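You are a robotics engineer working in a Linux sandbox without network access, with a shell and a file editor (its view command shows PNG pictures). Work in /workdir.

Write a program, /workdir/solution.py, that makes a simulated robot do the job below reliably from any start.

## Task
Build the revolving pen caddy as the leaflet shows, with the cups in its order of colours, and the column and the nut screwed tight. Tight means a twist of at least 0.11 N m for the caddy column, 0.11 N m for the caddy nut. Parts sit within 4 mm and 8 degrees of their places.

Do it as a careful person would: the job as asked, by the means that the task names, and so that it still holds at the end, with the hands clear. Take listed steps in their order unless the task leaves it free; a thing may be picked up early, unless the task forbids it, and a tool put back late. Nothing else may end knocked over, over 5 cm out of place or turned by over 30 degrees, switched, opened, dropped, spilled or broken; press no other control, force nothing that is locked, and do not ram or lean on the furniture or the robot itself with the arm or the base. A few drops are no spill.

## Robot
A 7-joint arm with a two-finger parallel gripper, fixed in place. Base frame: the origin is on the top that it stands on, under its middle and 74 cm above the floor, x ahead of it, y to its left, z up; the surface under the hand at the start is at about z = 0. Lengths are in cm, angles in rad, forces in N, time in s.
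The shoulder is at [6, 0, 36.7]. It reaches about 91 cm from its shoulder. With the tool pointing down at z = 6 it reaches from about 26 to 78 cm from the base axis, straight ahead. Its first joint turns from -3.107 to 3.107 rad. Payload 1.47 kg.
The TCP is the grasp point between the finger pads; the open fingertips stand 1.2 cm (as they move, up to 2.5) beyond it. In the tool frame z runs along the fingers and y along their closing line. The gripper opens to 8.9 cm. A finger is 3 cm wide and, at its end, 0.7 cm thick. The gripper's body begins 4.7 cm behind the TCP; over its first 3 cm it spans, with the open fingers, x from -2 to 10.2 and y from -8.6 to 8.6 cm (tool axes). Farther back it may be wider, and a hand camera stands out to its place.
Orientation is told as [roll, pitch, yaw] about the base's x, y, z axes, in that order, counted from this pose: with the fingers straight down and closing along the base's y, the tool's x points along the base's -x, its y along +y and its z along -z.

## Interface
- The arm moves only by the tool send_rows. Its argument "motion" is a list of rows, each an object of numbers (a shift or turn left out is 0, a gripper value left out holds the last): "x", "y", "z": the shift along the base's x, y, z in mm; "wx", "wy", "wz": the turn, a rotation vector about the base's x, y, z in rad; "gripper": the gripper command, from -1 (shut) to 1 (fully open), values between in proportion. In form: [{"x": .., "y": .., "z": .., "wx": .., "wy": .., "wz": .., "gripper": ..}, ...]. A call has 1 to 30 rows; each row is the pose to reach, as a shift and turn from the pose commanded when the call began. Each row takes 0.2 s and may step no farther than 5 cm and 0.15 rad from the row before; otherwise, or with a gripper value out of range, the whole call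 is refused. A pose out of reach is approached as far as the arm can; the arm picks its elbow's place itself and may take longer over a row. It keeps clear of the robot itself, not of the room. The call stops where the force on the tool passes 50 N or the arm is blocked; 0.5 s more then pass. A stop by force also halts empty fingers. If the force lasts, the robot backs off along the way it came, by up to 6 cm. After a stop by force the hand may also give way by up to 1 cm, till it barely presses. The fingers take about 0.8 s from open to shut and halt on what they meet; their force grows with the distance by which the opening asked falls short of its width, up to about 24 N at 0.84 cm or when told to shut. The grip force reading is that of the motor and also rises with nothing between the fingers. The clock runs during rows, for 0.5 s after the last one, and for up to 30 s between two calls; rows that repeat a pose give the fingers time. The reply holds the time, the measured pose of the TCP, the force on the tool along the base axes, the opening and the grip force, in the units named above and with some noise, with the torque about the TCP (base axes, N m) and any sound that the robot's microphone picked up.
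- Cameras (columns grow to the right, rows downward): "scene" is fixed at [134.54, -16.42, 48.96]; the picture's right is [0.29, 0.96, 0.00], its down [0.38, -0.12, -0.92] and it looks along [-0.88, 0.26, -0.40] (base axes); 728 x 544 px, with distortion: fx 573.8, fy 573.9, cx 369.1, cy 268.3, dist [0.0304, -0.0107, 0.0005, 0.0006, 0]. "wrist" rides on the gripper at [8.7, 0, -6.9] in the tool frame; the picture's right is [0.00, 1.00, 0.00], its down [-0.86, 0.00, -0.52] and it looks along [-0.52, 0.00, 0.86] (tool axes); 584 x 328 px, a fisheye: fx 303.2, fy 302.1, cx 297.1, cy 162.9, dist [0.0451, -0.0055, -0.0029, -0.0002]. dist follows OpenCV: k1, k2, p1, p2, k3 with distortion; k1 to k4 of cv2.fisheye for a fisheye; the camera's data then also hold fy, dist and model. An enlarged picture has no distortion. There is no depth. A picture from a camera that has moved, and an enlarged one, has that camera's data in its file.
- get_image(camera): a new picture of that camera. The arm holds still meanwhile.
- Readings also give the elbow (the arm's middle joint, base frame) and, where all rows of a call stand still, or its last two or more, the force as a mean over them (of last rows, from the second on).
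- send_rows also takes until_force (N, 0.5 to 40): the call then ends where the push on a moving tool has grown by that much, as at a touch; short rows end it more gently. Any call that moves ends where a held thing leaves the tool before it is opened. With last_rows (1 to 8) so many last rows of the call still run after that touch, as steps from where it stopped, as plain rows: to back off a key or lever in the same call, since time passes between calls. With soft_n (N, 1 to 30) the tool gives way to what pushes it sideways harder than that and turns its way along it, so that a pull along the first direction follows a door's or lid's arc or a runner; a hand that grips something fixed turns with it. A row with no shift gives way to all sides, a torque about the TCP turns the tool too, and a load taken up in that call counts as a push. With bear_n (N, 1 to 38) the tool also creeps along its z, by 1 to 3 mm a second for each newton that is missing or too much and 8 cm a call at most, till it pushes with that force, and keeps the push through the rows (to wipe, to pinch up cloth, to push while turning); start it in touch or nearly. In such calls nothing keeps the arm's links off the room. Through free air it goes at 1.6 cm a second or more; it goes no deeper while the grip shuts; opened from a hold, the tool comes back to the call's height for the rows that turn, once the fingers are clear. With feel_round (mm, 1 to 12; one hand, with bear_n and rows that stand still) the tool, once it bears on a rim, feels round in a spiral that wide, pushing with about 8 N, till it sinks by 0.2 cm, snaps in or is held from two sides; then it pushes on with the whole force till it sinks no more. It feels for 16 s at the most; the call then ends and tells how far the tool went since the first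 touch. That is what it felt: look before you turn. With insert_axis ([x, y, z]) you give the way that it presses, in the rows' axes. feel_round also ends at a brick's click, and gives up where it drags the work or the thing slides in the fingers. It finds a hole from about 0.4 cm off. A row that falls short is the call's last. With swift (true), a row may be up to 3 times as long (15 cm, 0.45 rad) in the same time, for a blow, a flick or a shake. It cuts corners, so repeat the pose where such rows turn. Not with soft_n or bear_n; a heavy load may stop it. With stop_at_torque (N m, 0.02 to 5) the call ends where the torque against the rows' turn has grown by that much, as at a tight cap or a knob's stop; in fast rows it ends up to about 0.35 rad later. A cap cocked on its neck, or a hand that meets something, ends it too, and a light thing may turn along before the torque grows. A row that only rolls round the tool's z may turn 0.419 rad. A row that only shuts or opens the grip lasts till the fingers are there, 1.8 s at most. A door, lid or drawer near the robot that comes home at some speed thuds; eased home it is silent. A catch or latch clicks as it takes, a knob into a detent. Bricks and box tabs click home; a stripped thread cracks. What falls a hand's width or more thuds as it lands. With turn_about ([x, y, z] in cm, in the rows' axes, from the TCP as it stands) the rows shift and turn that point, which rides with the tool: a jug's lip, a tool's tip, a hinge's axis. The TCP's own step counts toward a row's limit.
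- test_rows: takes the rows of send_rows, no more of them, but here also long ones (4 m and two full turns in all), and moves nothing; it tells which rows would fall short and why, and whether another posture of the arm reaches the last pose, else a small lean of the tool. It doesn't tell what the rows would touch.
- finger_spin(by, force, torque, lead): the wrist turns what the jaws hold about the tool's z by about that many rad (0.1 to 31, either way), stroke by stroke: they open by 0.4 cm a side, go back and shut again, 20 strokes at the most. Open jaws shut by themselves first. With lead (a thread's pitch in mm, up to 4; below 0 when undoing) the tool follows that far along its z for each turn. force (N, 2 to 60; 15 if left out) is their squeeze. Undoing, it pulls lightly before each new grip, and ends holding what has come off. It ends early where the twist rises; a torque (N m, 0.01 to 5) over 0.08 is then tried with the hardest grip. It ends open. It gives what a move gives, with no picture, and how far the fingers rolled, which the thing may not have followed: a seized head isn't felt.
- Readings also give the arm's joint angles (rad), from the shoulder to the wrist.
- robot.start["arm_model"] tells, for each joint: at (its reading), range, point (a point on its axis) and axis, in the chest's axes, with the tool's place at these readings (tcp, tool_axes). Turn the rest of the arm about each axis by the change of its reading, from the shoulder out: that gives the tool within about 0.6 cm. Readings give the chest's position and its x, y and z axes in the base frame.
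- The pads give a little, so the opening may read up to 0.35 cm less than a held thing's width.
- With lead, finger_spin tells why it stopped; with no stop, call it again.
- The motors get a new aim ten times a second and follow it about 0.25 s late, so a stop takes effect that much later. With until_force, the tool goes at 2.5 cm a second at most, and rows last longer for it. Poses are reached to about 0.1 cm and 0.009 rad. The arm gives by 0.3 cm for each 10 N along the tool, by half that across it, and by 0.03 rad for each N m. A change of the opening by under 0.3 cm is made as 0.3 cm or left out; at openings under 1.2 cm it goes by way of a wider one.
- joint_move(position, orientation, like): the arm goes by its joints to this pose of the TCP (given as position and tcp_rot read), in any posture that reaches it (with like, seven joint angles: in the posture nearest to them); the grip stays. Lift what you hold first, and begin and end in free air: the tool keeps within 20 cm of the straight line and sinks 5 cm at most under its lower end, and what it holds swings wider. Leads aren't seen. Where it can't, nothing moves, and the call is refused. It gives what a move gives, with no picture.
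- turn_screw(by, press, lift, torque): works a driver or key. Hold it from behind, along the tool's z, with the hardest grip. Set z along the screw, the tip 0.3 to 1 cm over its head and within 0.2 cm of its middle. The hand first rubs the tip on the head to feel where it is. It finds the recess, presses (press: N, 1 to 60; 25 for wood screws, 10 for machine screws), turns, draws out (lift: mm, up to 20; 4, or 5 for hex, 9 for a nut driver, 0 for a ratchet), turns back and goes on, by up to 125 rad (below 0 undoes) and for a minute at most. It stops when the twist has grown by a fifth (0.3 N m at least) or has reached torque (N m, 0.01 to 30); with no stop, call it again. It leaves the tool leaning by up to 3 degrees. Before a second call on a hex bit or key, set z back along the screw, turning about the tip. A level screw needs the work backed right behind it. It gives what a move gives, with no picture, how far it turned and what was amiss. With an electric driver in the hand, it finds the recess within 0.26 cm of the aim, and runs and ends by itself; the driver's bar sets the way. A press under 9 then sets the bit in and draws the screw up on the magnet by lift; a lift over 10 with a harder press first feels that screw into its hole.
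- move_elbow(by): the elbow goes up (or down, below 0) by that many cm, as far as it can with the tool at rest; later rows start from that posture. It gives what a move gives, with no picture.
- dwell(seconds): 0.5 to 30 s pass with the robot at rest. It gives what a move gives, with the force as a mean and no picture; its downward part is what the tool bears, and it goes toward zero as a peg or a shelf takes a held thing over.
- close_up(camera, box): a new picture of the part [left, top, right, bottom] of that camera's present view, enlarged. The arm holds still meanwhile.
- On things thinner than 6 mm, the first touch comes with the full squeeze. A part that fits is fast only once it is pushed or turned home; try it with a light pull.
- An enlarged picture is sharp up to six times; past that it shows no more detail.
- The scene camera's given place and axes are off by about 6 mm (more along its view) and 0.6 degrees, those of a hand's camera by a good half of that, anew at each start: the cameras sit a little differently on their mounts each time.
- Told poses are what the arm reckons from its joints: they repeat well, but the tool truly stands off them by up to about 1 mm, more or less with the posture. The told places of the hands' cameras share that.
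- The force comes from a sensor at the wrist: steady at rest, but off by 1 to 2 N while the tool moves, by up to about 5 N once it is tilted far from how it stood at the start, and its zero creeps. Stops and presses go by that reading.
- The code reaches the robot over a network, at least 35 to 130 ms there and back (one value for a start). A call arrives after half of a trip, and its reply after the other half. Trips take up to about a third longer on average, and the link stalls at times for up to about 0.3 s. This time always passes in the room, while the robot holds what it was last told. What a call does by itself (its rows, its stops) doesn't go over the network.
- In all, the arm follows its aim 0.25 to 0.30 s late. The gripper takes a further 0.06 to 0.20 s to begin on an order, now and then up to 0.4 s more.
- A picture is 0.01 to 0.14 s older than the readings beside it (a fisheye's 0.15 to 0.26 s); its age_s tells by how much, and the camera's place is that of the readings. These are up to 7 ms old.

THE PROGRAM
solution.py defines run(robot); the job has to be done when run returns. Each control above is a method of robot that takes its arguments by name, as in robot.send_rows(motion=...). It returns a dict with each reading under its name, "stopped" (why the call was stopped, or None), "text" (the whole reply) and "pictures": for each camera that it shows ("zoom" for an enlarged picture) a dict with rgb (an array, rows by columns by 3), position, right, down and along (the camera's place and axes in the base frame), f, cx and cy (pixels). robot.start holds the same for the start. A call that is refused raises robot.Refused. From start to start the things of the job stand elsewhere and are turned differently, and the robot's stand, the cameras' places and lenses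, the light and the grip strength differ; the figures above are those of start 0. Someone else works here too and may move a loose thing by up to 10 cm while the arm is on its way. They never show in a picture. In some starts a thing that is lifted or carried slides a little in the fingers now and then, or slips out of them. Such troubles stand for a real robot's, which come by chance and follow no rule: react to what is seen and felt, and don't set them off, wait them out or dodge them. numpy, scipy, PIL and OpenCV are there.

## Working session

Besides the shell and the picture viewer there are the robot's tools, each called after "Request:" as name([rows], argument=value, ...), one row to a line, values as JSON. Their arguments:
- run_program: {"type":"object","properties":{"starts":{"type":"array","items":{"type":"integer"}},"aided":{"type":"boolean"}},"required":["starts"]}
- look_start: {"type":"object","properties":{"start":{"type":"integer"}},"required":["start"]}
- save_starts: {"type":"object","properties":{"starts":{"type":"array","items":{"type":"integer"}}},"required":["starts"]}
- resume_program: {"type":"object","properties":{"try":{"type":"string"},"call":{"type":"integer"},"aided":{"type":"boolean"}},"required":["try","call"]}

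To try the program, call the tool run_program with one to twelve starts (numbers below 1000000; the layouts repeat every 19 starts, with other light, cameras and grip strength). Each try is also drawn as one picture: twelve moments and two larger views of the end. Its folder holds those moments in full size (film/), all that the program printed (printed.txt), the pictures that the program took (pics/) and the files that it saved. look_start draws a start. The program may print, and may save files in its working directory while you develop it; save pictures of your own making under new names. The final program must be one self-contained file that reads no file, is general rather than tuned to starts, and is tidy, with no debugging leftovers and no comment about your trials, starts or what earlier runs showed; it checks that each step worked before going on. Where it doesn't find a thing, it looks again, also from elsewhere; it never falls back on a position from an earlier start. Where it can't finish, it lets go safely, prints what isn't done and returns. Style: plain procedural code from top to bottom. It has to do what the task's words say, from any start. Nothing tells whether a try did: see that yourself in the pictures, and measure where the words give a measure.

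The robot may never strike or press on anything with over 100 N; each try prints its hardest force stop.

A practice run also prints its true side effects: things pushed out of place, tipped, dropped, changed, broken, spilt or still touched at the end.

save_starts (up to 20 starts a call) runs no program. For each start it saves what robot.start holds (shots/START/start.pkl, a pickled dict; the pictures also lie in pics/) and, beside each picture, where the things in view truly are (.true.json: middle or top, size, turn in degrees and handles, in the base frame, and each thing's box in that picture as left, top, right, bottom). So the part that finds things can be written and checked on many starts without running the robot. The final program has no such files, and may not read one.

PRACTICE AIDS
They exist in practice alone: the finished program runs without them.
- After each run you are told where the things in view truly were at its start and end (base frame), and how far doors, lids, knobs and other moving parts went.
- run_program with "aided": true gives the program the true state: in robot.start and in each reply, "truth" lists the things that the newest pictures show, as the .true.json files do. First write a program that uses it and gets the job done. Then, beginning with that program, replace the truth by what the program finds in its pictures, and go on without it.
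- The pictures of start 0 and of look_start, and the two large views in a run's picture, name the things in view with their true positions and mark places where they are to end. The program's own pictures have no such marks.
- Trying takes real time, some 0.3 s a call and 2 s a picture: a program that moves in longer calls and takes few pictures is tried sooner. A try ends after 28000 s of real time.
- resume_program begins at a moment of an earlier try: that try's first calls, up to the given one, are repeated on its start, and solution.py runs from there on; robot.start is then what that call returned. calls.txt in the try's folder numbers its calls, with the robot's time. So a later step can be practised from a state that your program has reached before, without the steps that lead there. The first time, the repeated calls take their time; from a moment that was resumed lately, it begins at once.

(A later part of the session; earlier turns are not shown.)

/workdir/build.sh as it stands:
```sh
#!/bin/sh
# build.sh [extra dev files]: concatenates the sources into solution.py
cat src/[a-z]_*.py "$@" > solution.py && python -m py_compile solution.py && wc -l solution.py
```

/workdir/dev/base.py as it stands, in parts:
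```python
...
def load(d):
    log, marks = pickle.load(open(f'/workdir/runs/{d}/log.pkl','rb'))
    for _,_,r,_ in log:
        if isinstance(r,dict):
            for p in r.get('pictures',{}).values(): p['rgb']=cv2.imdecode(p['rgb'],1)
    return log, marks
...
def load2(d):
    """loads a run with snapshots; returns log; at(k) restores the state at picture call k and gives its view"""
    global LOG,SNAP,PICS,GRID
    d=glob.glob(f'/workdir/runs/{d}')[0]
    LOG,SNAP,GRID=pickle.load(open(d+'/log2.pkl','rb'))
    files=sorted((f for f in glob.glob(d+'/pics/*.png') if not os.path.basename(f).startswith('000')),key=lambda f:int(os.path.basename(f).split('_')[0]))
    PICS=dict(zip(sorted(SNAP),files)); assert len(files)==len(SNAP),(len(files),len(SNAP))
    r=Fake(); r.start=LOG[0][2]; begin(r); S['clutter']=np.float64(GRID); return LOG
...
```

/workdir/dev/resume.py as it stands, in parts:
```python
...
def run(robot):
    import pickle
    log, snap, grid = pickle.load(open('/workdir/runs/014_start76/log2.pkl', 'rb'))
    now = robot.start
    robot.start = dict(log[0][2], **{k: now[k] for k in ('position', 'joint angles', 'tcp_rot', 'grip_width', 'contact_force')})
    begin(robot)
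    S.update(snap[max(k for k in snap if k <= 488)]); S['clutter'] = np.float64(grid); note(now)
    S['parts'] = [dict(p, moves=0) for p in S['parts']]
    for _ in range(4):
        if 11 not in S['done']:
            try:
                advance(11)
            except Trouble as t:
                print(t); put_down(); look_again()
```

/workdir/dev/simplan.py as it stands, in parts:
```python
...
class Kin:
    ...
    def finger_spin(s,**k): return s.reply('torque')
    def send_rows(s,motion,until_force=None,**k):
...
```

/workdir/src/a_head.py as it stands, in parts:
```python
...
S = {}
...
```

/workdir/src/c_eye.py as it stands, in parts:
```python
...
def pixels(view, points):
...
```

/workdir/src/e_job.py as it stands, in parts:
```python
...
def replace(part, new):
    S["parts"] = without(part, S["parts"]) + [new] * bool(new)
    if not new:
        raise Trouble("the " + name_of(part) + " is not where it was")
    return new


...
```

```bash
cd /workdir && ./build.sh && cp solution.py dev/solution_025.py && grep -c "pickle\|open(" solution.py
```

```text
1938 solution.py
0
```

Request:
run_program(starts=[126,127,128,129,130,131,132,133,134,135,136])

```text
start 126: the program ran to its end; ended at 1030 s after 485 calls; force stops 0; side effects: none; picture: runs/025_start126/film.png
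truly, at the start (base frame, cm): bearing ring middle [47.6, -15.9, 1.5], turned 14.0 degrees; large deck middle [30.5, -13.5, 2.5], turned 90.0 degrees; brass collar middle [43.4, 8.2, 1.4], turned -120.0 degrees; small deck middle [46.5, -3.5, 2.1], turned 90.0 degrees; red pen cup middle [32.4, 20.6, 4.9], turned 8.0 degrees; yellow pen cup middle [42.8, 23.8, 4.9], turned 63.0 degrees; green pen cup middle [44.9, 43.4, 4.9], turned -68.0 degrees; blue pen cup middle [24.5, 39.0, 4.9], turned 90.0 degrees; orange pen cup middle [33.1, 28.2, 4.9], turned 170.0 degrees; clip pot middle [48.9, 14.1, 2.4], turned 169.0 degrees; clip pot middle [41.3, 34.5, 2.4], turned -99.0 degrees; clip pot middle [51.8, 19.1, 2.4], turned 179.0 degrees; clip pot middle [35.1, 40.3, 2.4], turned -39.0 degrees; caddy column middle [41.5, 30.0, 6.8], turned 90.0 degrees; caddy nut middle [52.0, 39.3, 2.4], turned -34.0 degrees; caddy kit board middle [36.5, 10.0, 1.5], turned 90.0 degrees
truly, at the end (base frame, cm): large deck middle [31.5, 10.0, 5.3], turned 111.0 degrees; brass collar middle [31.5, 10.0, 7.4], turned -107.0 degrees; small deck middle [31.6, 10.0, 16.7], turned 160.0 degrees; red pen cup middle [25.2, 11.8, 8.3], turned -34.0 degrees; yellow pen cup middle [27.9, 4.6, 8.3], turned 156.0 degrees; green pen cup middle [35.7, 4.9, 8.3], turned -111.0 degrees; blue pen cup middle [37.7, 12.4, 8.3], turned 50.0 degrees; orange pen cup middle [31.2, 16.7, 8.3], turned 169.0 degrees; clip pot middle [32.8, 13.5, 17.6], turned -133.0 degrees; clip pot middle [35.0, 8.8, 17.6], turned -32.0 degrees; clip pot middle [28.1, 11.3, 17.6], turned -79.0 degrees; clip pot middle [30.4, 6.5, 17.6], turned -165.0 degrees; caddy column middle [31.5, 10.0, 13.5], turned 72.0 degrees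; caddy nut middle [31.5, 10.0, 19.8], turned 112.0 degrees
Trying again: the fingers missed the green cup
The caddy is built.

start 127: the program ran to its end; ended at 1118 s after 543 calls; force stops 0; side effects: none; picture: runs/025_start127/film.png
truly, at the start (base frame, cm): bearing ring middle [44.0, -14.5, 1.5], turned 90.0 degrees; large deck middle [25.5, -13.5, 2.5], turned 90.0 degrees; brass collar middle [43.7, -22.1, 1.4], turned 130.0 degrees; small deck middle [41.5, -3.5, 2.1], turned 90.0 degrees; red pen cup middle [27.3, 50.6, 2.4], turned 177.0 degrees; yellow pen cup middle [22.1, 30.1, 4.9], turned 111.0 degrees; green pen cup middle [35.8, 41.9, 4.9], turned -177.0 degrees; blue pen cup middle [19.5, 39.0, 4.9], turned 90.0 degrees; orange pen cup middle [43.2, 28.1, 4.9], turned 48.0 degrees; clip pot middle [26.2, 19.0, 2.4], turned 91.0 degrees; clip pot middle [49.8, 12.9, 1.9], turned 107.0 degrees; clip pot middle [36.2, 21.6, 2.4], turned -24.0 degrees; clip pot middle [51.0, 42.7, 1.6], turned -95.0 degrees; caddy column middle [36.5, 30.0, 6.8], turned 90.0 degrees; caddy nut middle [39.1, 14.9, 2.4], turned 96.0 degrees; caddy foot middle [26.5, 10.0, 5.0], turned 90.0 degrees
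truly, at the end (base frame, cm): large deck middle [26.5, 10.0, 5.3], turned 119.0 degrees; brass collar middle [26.5, 10.0, 7.4], turned -170.0 degrees; small deck middle [26.5, 10.0, 16.7], turned 157.0 degrees; red pen cup middle [20.0, 10.8, 8.3], turned -163.0 degrees; yellow pen cup middle [23.7, 4.0, 8.3], turned -44.0 degrees; green pen cup middle [31.3, 5.4, 8.3], turned 115.0 degrees; blue pen cup middle [32.3, 13.2, 8.3], turned 90.0 degrees; orange pen cup middle [25.2, 16.5, 8.3], turned 79.0 degrees; clip pot middle [29.9, 8.6, 17.6], turned 30.0 degrees; clip pot middle [23.1, 11.5, 17.6], turned -90.0 degrees; clip pot middle [27.9, 13.4, 17.6], turned -1.0 degrees; clip pot middle [25.0, 6.6, 17.6], turned 160.0 degrees; caddy column middle [26.5, 10.0, 13.5], turned 77.0 degrees; caddy nut middle [26.5, 10.0, 19.8], turned -129.0 degrees
Trying again: the fingers missed the blue cup
The caddy is built.

start 128: the program ran to its end; ended at 1149 s after 544 calls; force stops 0; side effects: none; picture: runs/025_start128/film.png
truly, at the start (base frame, cm): bearing ring middle [62.8, -52.2, 1.5], turned 140.0 degrees; large deck middle [41.7, -62.2, 2.5], turned 135.0 degrees; brass collar middle [52.1, -51.1, 1.4], turned -121.0 degrees; small deck middle [46.0, -43.8, 2.1], turned 135.0 degrees; red pen cup middle [29.4, -22.0, 4.9], turned -137.0 degrees; yellow pen cup middle [13.0, -31.2, 4.9], turned -121.0 degrees; green pen cup middle [33.0, -36.6, 4.9], turned -28.0 degrees; blue pen cup middle [0.4, -29.3, 4.9], turned 135.0 degrees; orange pen cup middle [22.5, -32.1, 4.9], turned 157.0 degrees; clip pot middle [40.0, -34.3, 2.4], turned 135.0 degrees; clip pot middle [37.0, -23.2, 1.9], turned 97.0 degrees; clip pot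 middle [19.5, -17.8, 2.4], turned -166.0 degrees; clip pot middle [8.1, -37.7, 2.4], turned 30.0 degrees; caddy column middle [18.7, -23.7, 6.8], turned 135.0 degrees; caddy nut middle [13.9, -22.8, 2.4], turned -132.0 degrees; caddy kit board middle [29.4, -41.4, 1.5], turned 135.0 degrees
truly, at the end (base frame, cm): large deck middle [25.8, -44.9, 5.3], turned -118.0 degrees; brass collar middle [25.9, -44.9, 7.4], turned -155.0 degrees; small deck middle [25.9, -44.9, 16.7], turned 155.0 degrees; red pen cup middle [21.0, -49.4, 8.3], turned -138.0 degrees; yellow pen cup middle [28.8, -50.9, 8.3], turned -110.0 degrees; green pen cup middle [32.3, -43.9, 8.3], turned -99.0 degrees; blue pen cup middle [26.9, -38.4, 8.3], turned 177.0 degrees; orange pen cup middle [20.0, -41.8, 8.3], turned 144.0 degrees; clip pot middle [29.3, -46.5, 17.6], turned 167.0 degrees; clip pot middle [27.4, -41.6, 17.6], turned 119.0 degrees; clip pot middle [24.3, -48.3, 17.6], turned 159.0 degrees; clip pot middle [22.5, -43.4, 17.6], turned -38.0 degrees; caddy column middle [25.8, -44.9, 13.5], turned 135.0 degrees; caddy nut middle [25.8, -44.9, 19.8], turned 60.0 degrees
Trying again: the green cup is not in the fingers
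Trying again: the collar is not in the fingers
The caddy is built.

start 129: the program ran to its end; ended at 932 s after 439 calls; force stops 0; side effects: none; picture: runs/025_start129/film.png
truly, at the start (base frame, cm): bearing ring middle [76.5, 9.2, 1.5], turned 46.0 degrees; large deck middle [73.5, -4.5, 2.5], turned 180.0 degrees; brass collar middle [80.0, 19.2, 1.0], turned -95.0 degrees; small deck middle [63.3, 15.5, 2.1], turned 2.0 degrees; red pen cup middle [21.0, -2.0, 4.9], turned -180.0 degrees; yellow pen cup middle [30.0, -10.5, 4.9], turned 180.0 degrees; green pen cup middle [30.0, 15.3, 4.9], turned -89.0 degrees; blue pen cup middle [21.0, -10.5, 4.9], turned 180.0 degrees; orange pen cup middle [31.6, 0.5, 4.9], turned -26.0 degrees; clip pot middle [40.2, 9.7, 2.4], turned 37.0 degrees; clip pot middle [45.9, 9.4, 2.4], turned -95.0 degrees; clip pot middle [54.4, 8.4, 2.4], turned 180.0 degrees; clip pot middle [39.8, 3.7, 2.4], turned 14.0 degrees; caddy column middle [30.0, 6.5, 6.8], turned 180.0 degrees; caddy nut middle [21.0, 4.5, 2.4], turned 125.0 degrees; caddy foot middle [50.0, -3.5, 5.0], turned 180.0 degrees
truly, at the end (base frame, cm): large deck middle [50.0, -3.5, 5.3], turned -129.0 degrees; brass collar middle [50.0, -3.5, 7.4], turned 93.0 degrees; small deck middle [50.0, -3.5, 16.7], turned -51.0 degrees; red pen cup middle [44.5, -7.2, 8.3], turned 121.0 degrees; yellow pen cup middle [51.7, -9.9, 8.3], turned 130.0 degrees; green pen cup middle [56.6, -3.9, 8.3], turned -139.0 degrees; blue pen cup middle [52.4, 2.7, 8.3], turned -142.0 degrees; orange pen cup middle [44.8, 0.6, 8.3], turned -22.0 degrees; clip pot middle [52.9, -1.1, 17.6], turned -63.0 degrees; clip pot middle [47.2, -5.8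, 17.6], turned 168.0 degrees; clip pot middle [52.4, -6.4, 17.6], turned -111.0 degrees; clip pot middle [47.7, -0.6, 17.6], turned 0.0 degrees; caddy column middle [50.0, -3.5, 13.5], turned 161.0 degrees; caddy nut middle [50.0, -3.5, 19.8], turned -167.0 degrees
The caddy is built.

start 130: the program ran to its end; ended at 1094 s after 533 calls; force stops 0; side effects: none; picture: runs/025_start130/film.png
truly, at the start (base frame, cm): bearing ring middle [52.0, -15.3, 1.5], turned 12.0 degrees; large deck middle [35.0, -21.5, 2.5], turned -92.0 degrees; brass collar middle [52.2, -22.0, 1.4], turned 135.0 degrees; small deck middle [46.5, -3.5, 2.1], turned 90.0 degrees; red pen cup middle [42.1, 39.3, 4.9], turned 59.0 degrees; yellow pen cup middle [48.9, 19.7, 4.9], turned -77.0 degrees; green pen cup middle [47.5, 28.9, 4.9], turned -59.0 degrees; blue pen cup middle [24.5, 39.0, 4.9], turned 90.0 degrees; orange pen cup middle [42.3, 12.2, 4.9], turned -169.0 degrees; clip pot middle [35.6, 31.8, 2.4], turned 106.0 degrees; clip pot middle [33.1, 22.5, 2.4], turned 73.0 degrees; clip pot middle [50.9, 12.7, 2.4], turned 39.0 degrees; clip pot middle [54.8, 5.3, 1.9], turned 171.0 degrees; caddy column middle [41.5, 30.0, 6.8], turned 90.0 degrees; caddy nut middle [42.5, 18.8, 2.4], turned 146.0 degrees; caddy foot middle [31.5, 10.0, 5.0], turned 90.0 degrees
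truly, at the end (base frame, cm): large deck middle [31.5, 10.0, 5.3], turned -36.0 degrees; brass collar middle [31.5, 10.0, 7.4], turned -176.0 degrees; small deck middle [31.5, 10.0, 16.7], turned 164.0 degrees; red pen cup middle [25.2, 12.0, 8.3], turned 21.0 degrees; yellow pen cup middle [27.6, 4.7, 8.3], turned -51.0 degrees; green pen cup middle [35.4, 4.7, 8.3], turned -55.0 degrees; blue pen cup middle [37.8, 12.2, 8.3], turned 38.0 degrees; orange pen cup middle [31.5, 16.7, 8.3], turned -134.0 degrees; clip pot middle [35.1, 8.9, 17.6], turned -1.0 degrees; clip pot middle [30.5, 6.5, 17.6], turned 84.0 degrees; clip pot middle [32.5, 13.6, 17.6], turned 88.0 degrees; clip pot middle [28.0, 11.1, 17.6], turned -87.0 degrees; caddy column middle [31.5, 10.0, 13.5], turned 63.0 degrees; caddy nut middle [31.5, 10.0, 19.8], turned 3.0 degrees
Trying again: the yellow cup is not in the fingers
The caddy is built.

start 131: the program ran to its end; ended at 1263 s after 610 calls; force stops 0; side effects: none; picture: runs/025_start131/film.png
truly, at the start (base frame, cm): bearing ring middle [75.4, 18.9, 1.2], turned 5.0 degrees; large deck middle [73.5, -4.5, 2.5], turned 180.0 degrees; brass collar middle [76.0, 10.7, 1.4], turned 38.0 degrees; small deck middle [61.5, 14.8, 2.1], turned -48.0 degrees; red pen cup middle [18.4, 0.9, 4.9], turned 63.0 degrees; yellow pen cup middle [38.8, -3.3, 4.9], turned -29.0 degrees; green pen cup middle [27.4, 15.2, 4.9], turned 172.0 degrees; blue pen cup middle [21.0, -10.5, 4.9], turned 180.0 degrees; orange pen cup middle [25.6, -4.1, 4.9], turned -180.0 degrees; clip pot middle [34.0, 17.7, 2.4], turned 79.0 degrees; clip pot middle [45.8, 14.0, 2.4], turned 180.0 degrees; clip pot middle [40.6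, 17.6, 2.4], turned 48.0 degrees; clip pot middle [40.0, 6.8, 2.4], turned 22.0 degrees; caddy column middle [30.0, 6.5, 6.8], turned 180.0 degrees; caddy nut middle [20.3, 12.9, 2.4], turned -60.0 degrees; caddy kit board middle [50.0, 1.5, 1.5], turned 180.0 degrees
truly, at the end (base frame, cm): large deck middle [50.0, -3.5, 5.3], turned 161.0 degrees; brass collar middle [50.0, -3.6, 7.4], turned 22.0 degrees; small deck middle [50.0, -3.5, 16.7], turned -41.0 degrees; red pen cup middle [44.7, 0.5, 8.3], turned -155.0 degrees; yellow pen cup middle [44.5, -7.3, 8.3], turned -89.0 degrees; green pen cup middle [51.9, -9.9, 8.3], turned 95.0 degrees; blue pen cup middle [56.7, -3.7, 8.3], turned 159.0 degrees; orange pen cup middle [52.2, 2.7, 8.3], turned -112.0 degrees; clip pot middle [47.2, -1.0, 17.6], turned 130.0 degrees; clip pot middle [47.7, -6.3, 17.6], turned 64.0 degrees; clip pot middle [52.4, -0.7, 17.6], turned -58.0 degrees; clip pot middle [52.9, -6.0, 17.6], turned 67.0 degrees; caddy column middle [50.0, -3.5, 13.5], turned 169.0 degrees; caddy nut middle [50.0, -3.5, 19.8], turned -91.0 degrees
Trying again: something is in the way of the yellow cup
Trying again: the collar can be neither gripped nor pushed
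Trying again: the fingers missed the nut
The caddy is built.

start 132: the program ran to its end; ended at 3905 s after 1858 calls; force stops 0; side effects: none; picture: runs/025_start132/film.png
truly, at the start (base frame, cm): bearing ring middle [46.9, -15.7, 1.5], turned -24.0 degrees; large deck middle [25.5, -13.5, 2.5], turned 90.0 degrees; brass collar middle [46.4, -24.6, 1.1], turned 122.0 degrees; small deck middle [41.5, -3.5, 2.1], turned 90.0 degrees; red pen cup middle [49.9, 50.5, 2.4], turned 5.0 degrees; yellow pen cup middle [37.3, 7.2, 4.9], turned -141.0 degrees; green pen cup middle [27.0, 34.6, 4.9], turned -82.0 degrees; blue pen cup middle [19.5, 39.0, 4.9], turned 90.0 degrees; orange pen cup middle [29.3, 26.9, 4.9], turned 40.0 degrees; clip pot middle [46.0, 21.5, 2.4], turned -25.0 degrees; clip pot middle [21.3, 24.2, 2.4], turned 14.0 degrees; clip pot middle [38.5, 15.2, 2.4], turned -57.0 degrees; clip pot middle [38.1, 36.7, 2.4], turned -102.0 degrees; caddy column middle [36.5, 30.0, 6.8], turned 90.0 degrees; caddy nut middle [28.2, 44.6, 1.7], turned 90.0 degrees; caddy foot middle [26.5, 10.0, 5.0], turned 90.0 degrees
truly, at the end (base frame, cm): large deck middle [26.5, 10.1, 5.3], turned 120.0 degrees; brass collar middle [26.5, 10.0, 7.4], turned 55.0 degrees; small deck middle [26.5, 10.0, 16.7], turned 166.0 degrees; red pen cup middle [20.0, 10.8, 8.3], turned 151.0 degrees; yellow pen cup middle [23.8, 4.1, 8.3], turned 108.0 degrees; green pen cup middle [31.4, 5.6, 8.3], turned -162.0 degrees; blue pen cup middle [32.2, 13.4, 8.3], turned 59.0 degrees; orange pen cup middle [25.2, 16.6, 8.3], turned 49.0 degrees; clip pot middle [46.0, 21.5, 2.4], turned -25.0 degrees; clip pot middle [22.3, 33.3, 2.4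], turned 14.0 degrees; clip pot middle [38.5, 15.2, 2.4], turned -57.0 degrees; clip pot middle [38.1, 36.7, 2.4], turned -102.0 degrees; caddy column middle [26.5, 10.0, 13.5], turned 73.0 degrees; caddy nut middle [23.6, 9.8, 17.7], turned 26.0 degrees
Trying again: the nut did not get tight
Trying again: the nut is not to be found
Trying again: the nut can be neither gripped nor pushed
Trying again: the nut is not to be found
Trying again: the nut is not to be found
Trying again: the nut is not to be found
Trying again: the nut is not to be found
Trying again: the nut is not to be found
Trying again: the nut can be neither gripped nor pushed
Trying again: the nut is not to be found
Trying again: the nut can be neither gripped nor pushed
Trying again: the nut is not to be found
Gave up: the nut is not to be found
Not done: nut, pot, pot, pot, pot

start 133: the program ran to its end; ended at 967 s after 468 calls; force stops 0; side effects: none; picture: runs/025_start133/film.png
truly, at the start (base frame, cm): bearing ring middle [49.8, 1.1, 1.5], turned 2.0 degrees; large deck middle [26.5, 14.5, 2.5], turned 0.0 degrees; brass collar middle [25.8, 0.1, 1.4], turned -91.0 degrees; small deck middle [36.5, -1.5, 2.1], turned 0.0 degrees; red pen cup middle [70.6, 17.0, 4.9], turned -125.0 degrees; yellow pen cup middle [52.9, -5.8, 4.9], turned -32.0 degrees; green pen cup middle [82.7, -3.7, 4.9], turned 72.0 degrees; blue pen cup middle [79.0, 20.5, 4.9], turned 0.0 degrees; orange pen cup middle [79.8, 4.4, 4.9], turned -138.0 degrees; clip pot middle [62.5, 14.3, 2.4], turned 128.0 degrees; clip pot middle [40.5, 10.0, 2.4], turned -87.0 degrees; clip pot middle [64.2, -9.6, 1.9], turned 150.0 degrees; clip pot middle [65.3, 2.5, 2.4], turned 139.0 degrees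; caddy column middle [70.0, 3.5, 6.8], turned 0.0 degrees; caddy nut middle [57.7, 3.5, 2.4], turned -131.0 degrees; caddy foot middle [50.0, 13.5, 5.0], turned 0.0 degrees
truly, at the end (base frame, cm): large deck middle [50.0, 13.4, 5.3], turned 38.0 degrees; brass collar middle [50.0, 13.4, 7.4], turned 178.0 degrees; small deck middle [50.0, 13.4, 16.7], turned 68.0 degrees; red pen cup middle [43.6, 15.3, 8.3], turned -179.0 degrees; yellow pen cup middle [46.3, 8.0, 8.3], turned 37.0 degrees; green pen cup middle [54.1, 8.3, 8.3], turned 172.0 degrees; blue pen cup middle [56.2, 15.7, 8.3], turned -128.0 degrees; orange pen cup middle [49.8, 20.1, 8.3], turned 143.0 degrees; clip pot middle [53.5, 12.1, 17.6], turned 139.0 degrees; clip pot middle [48.7, 10.1, 17.6], turned -160.0 degrees; clip pot middle [46.6, 14.8, 17.6], turned -149.0 degrees; clip pot middle [51.4, 16.9, 17.6], turned -155.0 degrees; caddy column middle [50.0, 13.5, 13.5], turned 27.0 degrees; caddy nut middle [50.0, 13.5, 19.8], turned -40.0 degrees
The caddy is built.

start 134: the program ran to its end; ended at 1161 s after 554 calls; force stops 0; side effects: none; picture: runs/025_start134/film.png
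truly, at the start (base frame, cm): bearing ring middle [52.1, -14.4, 1.5], turned -99.0 degrees; large deck middle [30.5, -13.5, 2.5], turned 90.0 degrees; brass collar middle [52.5, -22.8, 1.4], turned 37.0 degrees; small deck middle [46.5, -3.5, 2.1], turned 90.0 degrees; red pen cup middle [33.0, 39.0, 4.9], turned 90.0 degrees; yellow pen cup middle [40.4, 23.9, 4.9], turned -89.0 degrees; green pen cup middle [43.9, 50.0, 2.4], turned -2.0 degrees; blue pen cup middle [24.5, 39.0, 4.9], turned 90.0 degrees; orange pen cup middle [34.7, 31.9, 4.9], turned 147.0 degrees; clip pot middle [51.4, 33.9, 2.4], turned -98.0 degrees; clip pot middle [45.4, 5.5, 2.4], turned 8.0 degrees; clip pot middle [31.8, 46.2, 1.5], turned -109.0 degrees; clip pot middle [25.8, 19.7, 2.4], turned 111.0 degrees; caddy column middle [41.5, 30.0, 6.8], turned 90.0 degrees; caddy nut middle [26.8, 26.6, 2.4], turned 159.0 degrees; caddy foot middle [31.5, 10.0, 5.0], turned 90.0 degrees
truly, at the end (base frame, cm): large deck middle [31.6, 10.0, 5.3], turned 108.0 degrees; brass collar middle [31.6, 10.0, 7.4], turned 86.0 degrees; small deck middle [31.5, 10.0, 16.7], turned 159.0 degrees; red pen cup middle [25.3, 12.1, 8.3], turned 31.0 degrees; yellow pen cup middle [27.6, 4.7, 8.3], turned 157.0 degrees; green pen cup middle [35.3, 4.6, 8.3], turned -48.0 degrees; blue pen cup middle [37.9, 12.0, 8.3], turned 68.0 degrees; orange pen cup middle [31.5, 16.6, 8.3], turned 149.0 degrees; clip pot middle [32.9, 13.5, 17.6], turned -59.0 degrees; clip pot middle [35.0, 8.7, 17.6], turned -86.0 degrees; clip pot middle [30.2, 6.6, 17.6], turned -151.0 degrees; clip pot middle [28.1, 11.3, 17.6], turned 174.0 degrees; caddy column middle [31.5, 10.0, 13.5], turned 71.0 degrees; caddy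 nut middle [31.5, 10.0, 19.8], turned 170.0 degrees
The caddy is built.

start 135: the program ran to its end; ended at 1050 s after 482 calls; force stops 0; side effects: none; picture: runs/025_start135/film.png
truly, at the start (base frame, cm): bearing ring middle [38.7, -14.5, 1.5], turned 98.0 degrees; large deck middle [25.5, -13.5, 2.5], turned 90.0 degrees; brass collar middle [48.8, -23.9, 1.0], turned -86.0 degrees; small deck middle [41.5, -3.5, 2.1], turned 90.0 degrees; red pen cup middle [43.9, 39.3, 4.9], turned -63.0 degrees; yellow pen cup middle [17.3, 31.4, 4.9], turned 16.0 degrees; green pen cup middle [27.8, 39.3, 4.9], turned 169.0 degrees; blue pen cup middle [19.5, 39.0, 4.9], turned 90.0 degrees; orange pen cup middle [26.8, 30.9, 4.9], turned -173.0 degrees; clip pot middle [38.7, 23.7, 2.4], turned -121.0 degrees; clip pot middle [49.5, 21.7, 1.9], turned -95.0 degrees; clip pot middle [29.9, 22.2, 2.4], turned 108.0 degrees; clip pot middle [42.8, 32.6, 2.4], turned 150.0 degrees; caddy column middle [36.5, 30.0, 6.8], turned 90.0 degrees; caddy nut middle [21.9, 23.9, 2.4], turned 124.0 degrees; caddy kit board middle [31.5, 10.0, 1.5], turned 90.0 degrees
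truly, at the end (base frame, cm): large deck middle [26.5, 10.0, 5.3], turned 118.0 degrees; brass collar middle [26.5, 10.0, 7.4], turned 90.0 degrees; small deck middle [26.5, 10.0, 16.7], turned 157.0 degrees; red pen cup middle [20.0, 11.0, 8.3], turned -95.0 degrees; yellow pen cup middle [23.6, 4.1, 8.3], turned -111.0 degrees; green pen cup middle [31.2, 5.4, 8.3], turned -173.0 degrees; blue pen cup middle [32.4, 13.1, 8.3], turned 45.0 degrees; orange pen cup middle [25.4, 16.5, 8.3], turned -175.0 degrees; clip pot middle [30.0, 8.5, 17.6], turned 148.0 degrees; clip pot middle [23.2, 11.5, 17.6], turned 67.0 degrees; clip pot middle [25.1, 6.6, 17.6], turned 113.0 degrees; clip pot middle [28.0, 13.5, 17.6], turned 160.0 degrees; caddy column middle [26.5, 10.0, 13.5], turned 72.0 degrees; caddy nut middle [26.5, 10.0, 19.8], turned -10.0 degrees
The caddy is built.

start 136: the program ran to its end; ended at 1274 s after 654 calls; force stops 0; side effects: none; picture: runs/025_start136/film.png
truly, at the start (base frame, cm): bearing ring middle [33.2, -0.2, 1.5], turned -105.0 degrees; large deck middle [35.4, -13.5, 2.5], turned 90.0 degrees; brass collar middle [55.6, -12.5, 1.4], turned 140.0 degrees; small deck middle [51.4, -3.5, 2.1], turned 90.0 degrees; red pen cup middle [39.9, 22.1, 4.9], turned 14.0 degrees; yellow pen cup middle [52.5, 6.5, 4.9], turned 102.0 degrees; green pen cup middle [46.3, 50.3, 2.4], turned 173.0 degrees; blue pen cup middle [29.4, 39.0, 4.9], turned 90.0 degrees; orange pen cup middle [48.7, 13.9, 4.9], turned 34.0 degrees; clip pot middle [46.2, 22.3, 2.4], turned 0.0 degrees; clip pot middle [56.8, 16.4, 2.4], turned -87.0 degrees; clip pot middle [38.4, 34.6, 2.4], turned 51.0 degrees; clip pot middle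 [39.1, 0.5, 2.4], turned -91.0 degrees; caddy column middle [46.4, 30.0, 6.8], turned 90.0 degrees; caddy nut middle [33.0, 25.3, 2.4], turned 65.0 degrees; caddy kit board middle [41.4, 10.0, 1.5], turned 90.0 degrees
truly, at the end (base frame, cm): large deck middle [36.4, 9.9, 5.3], turned 111.0 degrees; brass collar middle [36.5, 9.9, 7.4], turned 175.0 degrees; small deck middle [36.5, 9.9, 16.7], turned 154.0 degrees; red pen cup middle [30.0, 11.6, 8.3], turned 74.0 degrees; yellow pen cup middle [32.8, 4.4, 8.3], turned 41.0 degrees; green pen cup middle [40.6, 4.7, 8.3], turned 109.0 degrees; blue pen cup middle [42.6, 12.3, 8.3], turned 73.0 degrees; orange pen cup middle [36.0, 16.5, 8.3], turned 44.0 degrees; clip pot middle [38.1, 13.3, 17.6], turned 56.0 degrees; clip pot middle [39.8, 8.3, 17.6], turned -169.0 degrees; clip pot middle [34.8, 6.6, 17.6], turned -65.0 degrees; clip pot middle [33.2, 11.5, 17.6], turned 10.0 degrees; caddy column middle [36.4, 9.9, 13.5], turned 74.0 degrees; caddy nut middle [36.4, 9.9, 19.8], turned 96.0 degrees
Trying again: a part has left its seat
The caddy is built.
```

```bash
cd /workdir; grep -n finger_spin runs/025_start132/calls.txt; awk '$1>395 && $1<470 {printf "%s:%s:%s ", $1,$2,$4}' runs/025_start132/calls.txt; ls runs/025_start132/pics | grep png | awk -F_ '$1>380 && $1<520' | tr '\n' ' '
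```

```text
175:175 370.6 s finger_spin
176:176 413.3 s finger_spin
447:447 878.7 s finger_spin
396:777.0:joint_move 397:779.2:send_rows 398:780.3:dwell 399:780.4:close_up 400:781.3:send_rows 401:785.4:send_rows 402:788.2:send_rows 403:789.4:send_rows 404:790.9:send_rows 405:791.9:send_rows 406:793.0:dwell 407:793.1:close_up 408:796.2:send_rows 409:799.3:joint_move 410:800.4:dwell 411:800.5:close_up 412:803.0:send_rows 413:807.2:send_rows 414:808.3:dwell 415:808.4:close_up 416:809.9:send_rows 417:811.0:dwell 418:812.8:send_rows 419:817.8:joint_move 420:821.4:send_rows 421:822.5:dwell 422:822.6:close_up 423:823.5:send_rows 424:824.9:send_rows 425:827.5:send_rows 426:828.6:send_rows 427:830.0:send_rows 428:831.1:send_rows 429:832.3:send_rows 430:834.6:joint_move 431:835.6:dwell 432:835.7:close_up 433:836.9:send_rows 434:841.1:send_rows 435:842.2:dwell 436:842.3:close_up 437:843.6:send_rows 438:844.6:dwell 439:846.5:send_rows 440:848.6:joint_move 441:851.9:send_rows 442:853.0:dwell 443:853.0:close_up 444:854.1:send_rows 445:856.0:send_rows 446:858.0:send_rows 447:878.7:finger_spin 448:880.2:send_rows 449:881.6:send_rows 450:882.7:send_rows 451:884.1:send_rows 452:886.8:joint_move 453:887.9:dwell 454:888.0:get_image 455:889.6:joint_move 456:890.7:dwell 457:890.8:get_image 458:892.6:joint_move 459:893.7:dwell 460:893.8:get_image 461:896.1:joint_move 462:897.2:dwell 463:897.3:get_image 464:914.3:joint_move 465:916.7:joint_move 466:917.8:dwell 467:917.9:close_up 468:921.3:joint_move 469:922.4:dwell 383_zoom.png 387_zoom.png 394_zoom.png 403_zoom.png 409_zoom.png 413_zoom.png 420_zoom.png 428_zoom.png 433_zoom.png 437_zoom.png 444_zoom.png 452_zoom.png 456_zoom.png 461_zoom.png 468_zoom.png 478_zoom.png 482_zoom.png 490_zoom.png 501_wrist.png 504_wrist.png 507_wrist.png 511_wrist.png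 515_zoom.png 518_zoom.png 
```

```bash
cd /workdir && cat > dev/pics.py <<'EOF'
# pics.py run call call ... : montage of a pure run's pictures by call number
import sys,glob,os,cv2,numpy as np
d=glob.glob('/workdir/runs/'+sys.argv[1].replace('_','_start'))[0]
calls=[int(l.split()[0]) for l in open(d+'/calls.txt') if l.split()[-1] in('get_image','close_up')]
files=sorted((f for f in glob.glob(d+'/pics/*.png') if not os.path.basename(f).startswith('000')),key=lambda f:int(os.path.basename(f).split('_')[0]))
P=dict(zip(calls,files)); ims=[]
for k in map(int,sys.argv[2:]):
    k=max(j for j in P if j<=k); im=np.clip(cv2.imread(P[k])*1.35,0,255).astype(np.uint8)
    im=cv2.resize(im,(440,440*im.shape[0]//im.shape[1])); im=np.pad(im,((0,max(0,440-len(im))),(0,0),(0,0)))[:440]
    ims.append(cv2.putText(im.copy(),str(k),(5,20),0,.7,(0,255,255),2))
while len(ims)%3: ims.append(ims[0]*0)
cv2.imwrite('/workdir/dev/a.png',np.vstack([np.hstack(ims[i:i+3]) for i in range(0,len(ims),3)]))
EOF
python dev/pics.py 025_132 407 422 432 436 443 467
```

```text
(no output)
```

View /workdir/dev/a.png

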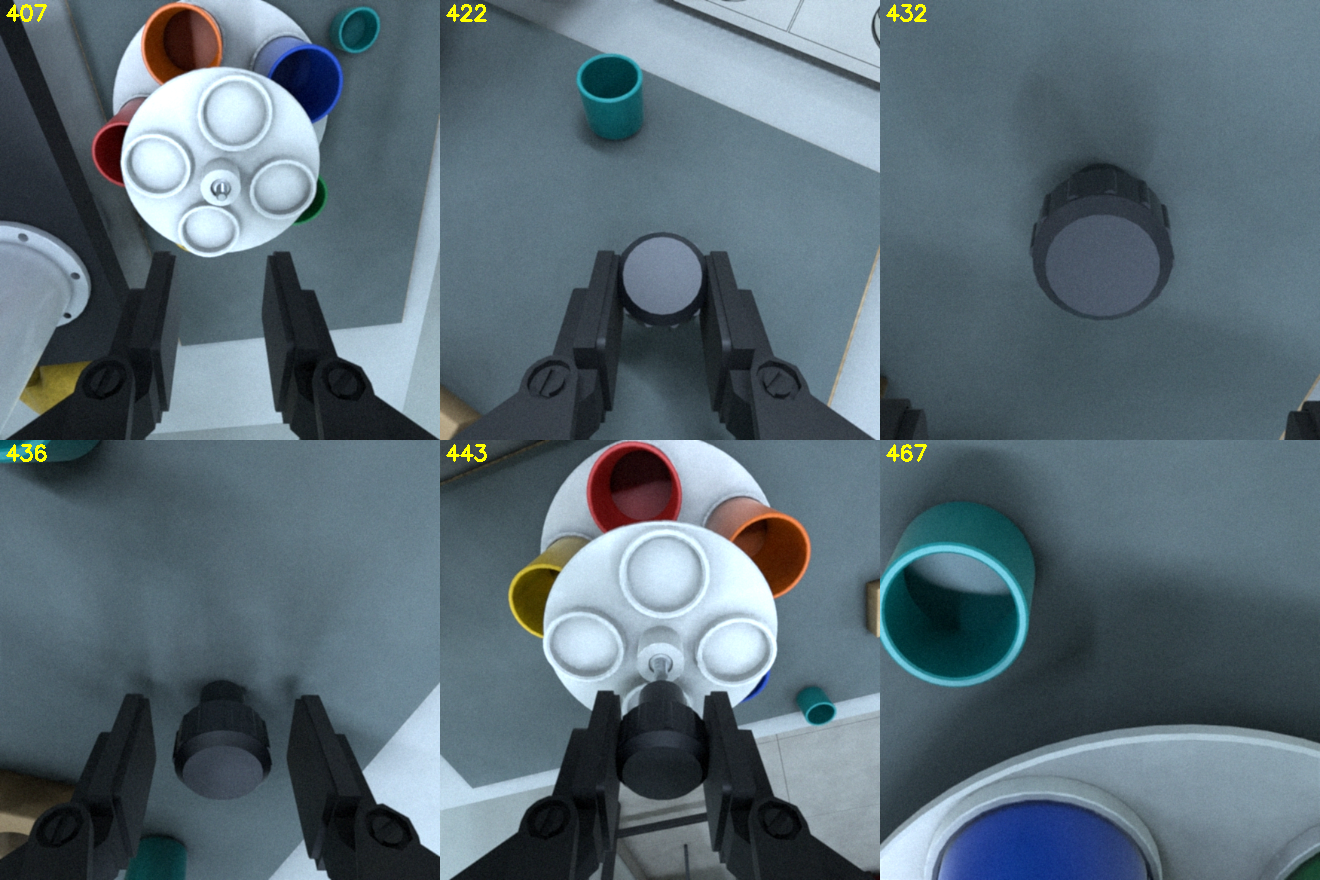

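```bash
cd /workdir; cat > solution.py <<'EOF'
def show(r):
    print(r['text'][:900].replace('\n',' | '))
    for t in r.get('truth', []):
        if 'nut' in str(t.get('name')) or 'column' in str(t.get('name')): print(t)
def run(robot):
    show(robot.start)
    r = robot.get_image(camera='wrist'); print([t for t in r.get('truth', []) if 'nut' in str(t) or 'column' in str(t)])
    r = robot.finger_spin(by=20, force=15, torque=0.16, lead=1.0); show(r); print('stopped:', r['stopped'])
    r = robot.get_image(camera='wrist'); print([t for t in r.get('truth', []) if 'nut' in str(t) or 'column' in str(t)])
EOF
```

```text
(no output)
```

Request:
resume_program(try="runs/025_start132", call=446, aided=true)

```text
start 132: the program ran to its end; ended at 924 s after 3 calls; force stops 0; side effects: none; picture: runs/026_start132/film.png
truly, at the start (base frame, cm): bearing ring middle [46.9, -15.7, 1.5], turned -24.0 degrees; large deck middle [25.5, -13.5, 2.5], turned 90.0 degrees; brass collar middle [46.4, -24.6, 1.1], turned 122.0 degrees; small deck middle [41.5, -3.5, 2.1], turned 90.0 degrees; red pen cup middle [49.9, 50.5, 2.4], turned 5.0 degrees; yellow pen cup middle [37.3, 7.2, 4.9], turned -141.0 degrees; green pen cup middle [27.0, 34.6, 4.9], turned -82.0 degrees; blue pen cup middle [19.5, 39.0, 4.9], turned 90.0 degrees; orange pen cup middle [29.3, 26.9, 4.9], turned 40.0 degrees; clip pot middle [46.0, 21.5, 2.4], turned -25.0 degrees; clip pot middle [21.3, 24.2, 2.4], turned 14.0 degrees; clip pot middle [38.5, 15.2, 2.4], turned -57.0 degrees; clip pot middle [38.1, 36.7, 2.4], turned -102.0 degrees; caddy column middle [36.5, 30.0, 6.8], turned 90.0 degrees; caddy nut middle [28.2, 44.6, 1.7], turned 90.0 degrees; caddy foot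 middle [26.5, 10.0, 5.0], turned 90.0 degrees
truly, at the end (base frame, cm): large deck middle [26.5, 10.0, 5.3], turned 119.0 degrees; brass collar middle [26.5, 10.0, 7.4], turned 55.0 degrees; small deck middle [26.5, 10.0, 16.7], turned 160.0 degrees; red pen cup middle [20.0, 10.8, 8.3], turned 150.0 degrees; yellow pen cup middle [23.8, 4.1, 8.3], turned 108.0 degrees; green pen cup middle [31.4, 5.5, 8.3], turned -162.0 degrees; blue pen cup middle [32.3, 13.3, 8.3], turned 59.0 degrees; orange pen cup middle [25.2, 16.6, 8.3], turned 49.0 degrees; clip pot middle [46.0, 21.5, 2.4], turned -25.0 degrees; clip pot middle [19.2, 28.8, 2.4], turned 14.0 degrees; clip pot middle [38.5, 15.2, 2.4], turned -57.0 degrees; clip pot middle [38.1, 36.7, 2.4], turned -102.0 degrees; caddy column middle [26.5, 10.0, 13.5], turned 73.0 degrees; caddy nut middle [26.5, 10.0, 20.1], turned 20.0 degrees; caddy foot middle [26.5, 10.0, 5.0], turned 90.0 degrees; caddy kit board middle [31.5, 10.0, 1.5], turned 90.0 degrees
clock: 859.1 | position: [26.41, 10.1, 22.53] | tcp_rot: [-0.002, -0.011, -0.319] | contact_force: [3.3, -2.8, -0.1] | wrist_torque: [-0.01, 0.06, 0.01] | grip_width: 2.96 | finger_force: 27.9 | joint angles: [0.489, -0.798, -0.024, 2.993, -0.033, 0.939, -2.332] | elbow: [-9.2, -8.21, 60.9] | joints allow a turn about the tool's z of: [3.142, -1.745] | chest position: [0.01, -0.02, 36.69] | chest axes: [[1.0, 0.0, 0.0], [0.0, 1.0, 0.0], [0.0, 0.0, 1.0]] | stopped in row 8: the force on the tool changed by as much as was asked; the commanded pose now lies on the row's line, as far along as the tool got
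{'name': 'caddy column', 'centre': [26.5, 10.0, 13.5], 'size': [2.2, 2.2, 10.9], 'yaw': 73.0, 'tilt': 0, 'foot_top_z': [8.0, 19.0]}
{'name': 'caddy nut', 'centre': [26.5, 10.1, 20.4], 'size': [3.0, 3.0, 3.7], 'yaw': 6.0, 'tilt': 0, 'foot_top_z': [18.5, 22.3]}
[{'name': 'caddy column', 'centre': [26.5, 10.0, 13.5], 'size': [2.2, 2.2, 10.9], 'yaw': 73.0, 'tilt': 0, 'foot_top_z': [8.0, 19.0]}, {'name': 'caddy nut', 'centre': [26.5, 10.1, 20.4], 'size': [3.0, 3.0, 3.7], 'yaw': 6.0, 'tilt': 0, 'foot_top_z': [18.5, 22.3]}]
clock: 923.7 | position: [26.48, 10.07, 22.26] | tcp_rot: [0.007, 0.005, -3.117] | contact_force: [-0.1, 0.2, -0.1] | mean force: [0.1, 0.06, -0.12] | wrist_torque: [-0.01, -0.01, -0.01] | grip_width: 4.35 | finger_force: 0.1 | joint angles: [0.197, -0.81, 0.311, 2.988, 0.265, 0.953, 0.236] | elbow: [-11.71, -1.9, 60.48] | chest position: [0.01, -0.02, 36.69] | chest axes: [[1.0, 0.0, 0.0], [0.0, 1.0, 0.0], [0.0, 0.0, 1.0]] | fingers rolled: 18.5 | strokes: 7
{'name': 'caddy column', 'centre': [26.5, 10.0, 13.5], 'size': [2.2, 2.2, 10.9], 'yaw': 73.0, 'tilt': 0, 'foot_top_z': [8.0, 19.0]}
{'name': 'caddy nut', 'centre': [26.5, 10.0, 20.1], 'size': [3.0, 3.0, 3.7], 'yaw': 20.0, 'tilt': 0, 'foot_top_z': [18.2, 21.9]}
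stopped: None
[{'name': 'caddy column', 'centre': [26.5, 10.0, 13.5], 'size': [2.2, 2.2, 10.9], 'yaw': 73.0, 'tilt': 0, 'foot_top_z': [8.0, 19.0]}, {'name': 'caddy nut', 'centre': [26.5, 10.0, 20.1], 'size': [3.0, 3.0, 3.7], 'yaw': 20.0, 'tilt': 0, 'foot_top_z': [18.2, 21.9]}]
```

```bash
cd /workdir && cat > solution.py <<'EOF'
def show(r):
    print(r['text'][:1100].replace('\n',' | '))
def nut(r): print([t for t in r.get('truth', []) if 'nut' in str(t) or 'column' in str(t)])
def run(robot):
    show(robot.start)
    nut(robot.get_image(camera='wrist'))
    show(robot.send_rows(motion=[{'gripper': 2*3.84/8.9-1}]))
    nut(robot.get_image(camera='wrist'))
    show(robot.send_rows(motion=[{'z': 7.5*i} for i in range(1,5)]))
    nut(robot.get_image(camera='wrist'))
EOF
```

```text
(no output)
```

Request:
resume_program(try="runs/025_start132", call=447, aided=true)

```text
start 132: the program ran to its end; ended at 925 s after 5 calls; force stops 0; side effects: none; picture: runs/027_start132/film.png
truly, at the start (base frame, cm): bearing ring middle [46.9, -15.7, 1.5], turned -24.0 degrees; large deck middle [25.5, -13.5, 2.5], turned 90.0 degrees; brass collar middle [46.4, -24.6, 1.1], turned 122.0 degrees; small deck middle [41.5, -3.5, 2.1], turned 90.0 degrees; red pen cup middle [49.9, 50.5, 2.4], turned 5.0 degrees; yellow pen cup middle [37.3, 7.2, 4.9], turned -141.0 degrees; green pen cup middle [27.0, 34.6, 4.9], turned -82.0 degrees; blue pen cup middle [19.5, 39.0, 4.9], turned 90.0 degrees; orange pen cup middle [29.3, 26.9, 4.9], turned 40.0 degrees; clip pot middle [46.0, 21.5, 2.4], turned -25.0 degrees; clip pot middle [21.3, 24.2, 2.4], turned 14.0 degrees; clip pot middle [38.5, 15.2, 2.4], turned -57.0 degrees; clip pot middle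 [38.1, 36.7, 2.4], turned -102.0 degrees; caddy column middle [36.5, 30.0, 6.8], turned 90.0 degrees; caddy nut middle [28.2, 44.6, 1.7], turned 90.0 degrees; caddy foot middle [26.5, 10.0, 5.0], turned 90.0 degrees
truly, at the end (base frame, cm): large deck middle [26.5, 10.0, 5.3], turned 119.0 degrees; brass collar middle [26.5, 10.0, 7.4], turned 55.0 degrees; small deck middle [26.5, 10.0, 16.7], turned 160.0 degrees; red pen cup middle [20.0, 10.8, 8.3], turned 150.0 degrees; yellow pen cup middle [23.8, 4.1, 8.3], turned 108.0 degrees; green pen cup middle [31.4, 5.5, 8.3], turned -162.0 degrees; blue pen cup middle [32.3, 13.3, 8.3], turned 59.0 degrees; orange pen cup middle [25.2, 16.6, 8.3], turned 49.0 degrees; clip pot middle [46.0, 21.5, 2.4], turned -25.0 degrees; clip pot middle [19.2, 28.8, 2.4], turned 14.0 degrees; clip pot middle [38.5, 15.2, 2.4], turned -57.0 degrees; clip pot middle [38.1, 36.7, 2.4], turned -102.0 degrees; caddy column middle [26.5, 10.0, 13.5], turned 73.0 degrees; caddy nut middle [26.5, 10.0, 20.1], turned 21.0 degrees; caddy foot middle [26.5, 10.0, 5.0], turned 90.0 degrees; caddy kit board middle [31.5, 10.0, 1.5], turned 90.0 degrees
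clock: 922.2 | position: [26.47, 10.06, 22.19] | tcp_rot: [0.0, -0.012, -3.124] | contact_force: [0.0, 0.1, -0.3] | mean force: [-0.01, 0.01, -0.29] | wrist_torque: [0.0, 0.0, -0.01] | grip_width: 4.39 | finger_force: 0.0 | joint angles: [0.194, -0.791, 0.3, 2.979, 0.265, 0.958, 0.232] | elbow: [-11.29, -1.81, 60.91] | chest position: [0.01, -0.02, 36.69] | chest axes: [[1.0, 0.0, 0.0], [0.0, 1.0, 0.0], [0.0, 0.0, 1.0]] | fingers rolled: 18.5 | strokes: 7
[{'name': 'caddy column', 'centre': [26.5, 10.0, 13.5], 'size': [2.2, 2.2, 10.9], 'yaw': 73.0, 'tilt': 0, 'foot_top_z': [8.0, 19.0]}, {'name': 'caddy nut', 'centre': [26.5, 10.0, 20.1], 'size': [3.0, 3.0, 3.7], 'yaw': 21.0, 'tilt': 0, 'foot_top_z': [18.2, 21.9]}]
clock: 923.6 | position: [26.47, 10.06, 22.19] | tcp_rot: [0.0, -0.012, -3.124] | contact_force: [-0.1, 0.0, -0.4] | mean force: [-0.08, 0.1, -0.33] | wrist_torque: [0.01, -0.01, -0.01] | grip_width: 3.81 | finger_force: 0.0 | joint angles: [0.194, -0.791, 0.3, 2.979, 0.265, 0.958, 0.232] | elbow: [-11.29, -1.81, 60.91] | joints allow a turn about the tool's z of: [2.094, -4.363] | chest position: [0.01, -0.02, 36.69] | chest axes: [[1.0, 0.0, 0.0], [0.0, 1.0, 0.0], [0.0, 0.0, 1.0]]
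[{'name': 'caddy column', 'centre': [26.5, 10.0, 13.5], 'size': [2.2, 2.2, 10.9], 'yaw': 73.0, 'tilt': 0, 'foot_top_z': [8.0, 19.0]}, {'name': 'caddy nut', 'centre': [26.5, 10.0, 20.1], 'size': [3.0, 3.0, 3.7], 'yaw': 21.0, 'tilt': 0, 'foot_top_z': [18.2, 21.9]}]
clock: 925.1 | position: [26.41, 10.05, 25.26] | tcp_rot: [-0.002, -0.011, -3.124] | contact_force: [0.1, 0.1, -0.3] | wrist_torque: [-0.01, 0.02, -0.02] | grip_width: 3.81 | finger_force: 0.1 | joint angles: [0.185, -0.862, 0.276, 2.92, 0.241, 1.086, 0.234] | elbow: [-12.89, -2.1, 59.59] | joints allow a turn about the tool's z of: [1.571, -4.538] | chest position: [0.01, -0.02, 36.69] | chest axes: [[1.0, 0.0, 0.0], [0.0, 1.0, 0.0], [0.0, 0.0, 1.0]]
[{'name': 'caddy column', 'centre': [26.5, 10.0, 13.5], 'size': [2.2, 2.2, 10.9], 'yaw': 73.0, 'tilt': 0, 'foot_top_z': [8.0, 19.0]}, {'name': 'caddy nut', 'centre': [26.5, 10.0, 20.1], 'size': [3.0, 3.0, 3.7], 'yaw': 21.0, 'tilt': 0, 'foot_top_z': [18.2, 21.9]}]
```

```bash
cd /workdir && ./build.sh && cmp solution.py dev/solution_025.py; ls runs/025_start132/film; awk '$1>463 && $1<640 && ($4=="close_up"||$4=="get_image") {printf "%s:%s ", $1,$4}' runs/025_start132/calls.txt; python - <<'EOF'
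import glob,os,cv2,json,numpy as np
d='/workdir/runs/025_start132'
calls=[int(l.split()[0]) for l in open(d+'/calls.txt') if l.split()[-1] in('get_image','close_up')]
files=sorted((f for f in glob.glob(d+'/pics/*.png') if not os.path.basename(f).startswith('000')),key=lambda f:int(os.path.basename(f).split('_')[0]))
P=dict(zip(calls,files))
exec(open('solution.py').read()); S['mount']=np.zeros(6)
print(json.load(open(P[454][:-3]+'json')).keys())
ims=[]
for k in calls:
    if k<450 or len(ims)>=12: continue
    j=json.load(open(P[k][:-3]+'json')); im=cv2.imread(P[k])
    v={a:(np.array(b) if isinstance(b,list) else b) for a,b in j.items()}
    c=pixels(v,np.array([26.5,10,18.])); r=7*v['f']/np.linalg.norm(v['position']-[26.5,10,18])
    if not(0<c[0]<im.shape[1] and 0<c[1]<im.shape[0]): continue
    M=np.array([[150/r,0,150-c[0]*150/r],[0,150/r,150-c[1]*150/r]])
    ims.append(cv2.putText(cv2.warpAffine(im,M,(300,300),flags=cv2.INTER_CUBIC),str(k),(5,20),0,.7,(0,255,255),2))
while len(ims)%4: ims.append(ims[0]*0)
cv2.imwrite('dev/a.png',np.vstack([np.hstack(ims[i:i+4]) for i in range(0,len(ims),4)]))
EOF
```

```text
1938 solution.py
00_0s.png
01_51s.png
02_159s.png
03_261s.png
04_613s.png
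05_948s.png
06_1319s.png
07_1636s.png
08_2235s.png
09_2768s.png
10_3632s.png
11_3905s.png
467:close_up 470:close_up 473:close_up 478:close_up 481:close_up 484:close_up 487:close_up 490:close_up 496:close_up 501:get_image 504:get_image 507:get_image 510:get_image 513:close_up 516:close_up 519:close_up 524:close_up 527:close_up 530:close_up 534:close_up 537:close_up 541:close_up 544:get_image 547:get_image 551:get_image 554:get_image 557:close_up 560:close_up 566:close_up 570:close_up 573:close_up 576:close_up 579:close_up 582:close_up 585:close_up 588:close_up 592:get_image 595:get_image 598:get_image 601:get_image 604:close_up 607:close_up 611:close_up 615:get_image 618:get_image 621:get_image 624:get_image 628:close_up 631:close_up 636:close_up dict_keys(['position', 'right', 'down', 'along', 'f', 'cx', 'cy', 'fy', 'dist', 'model', 'age_s'])
```

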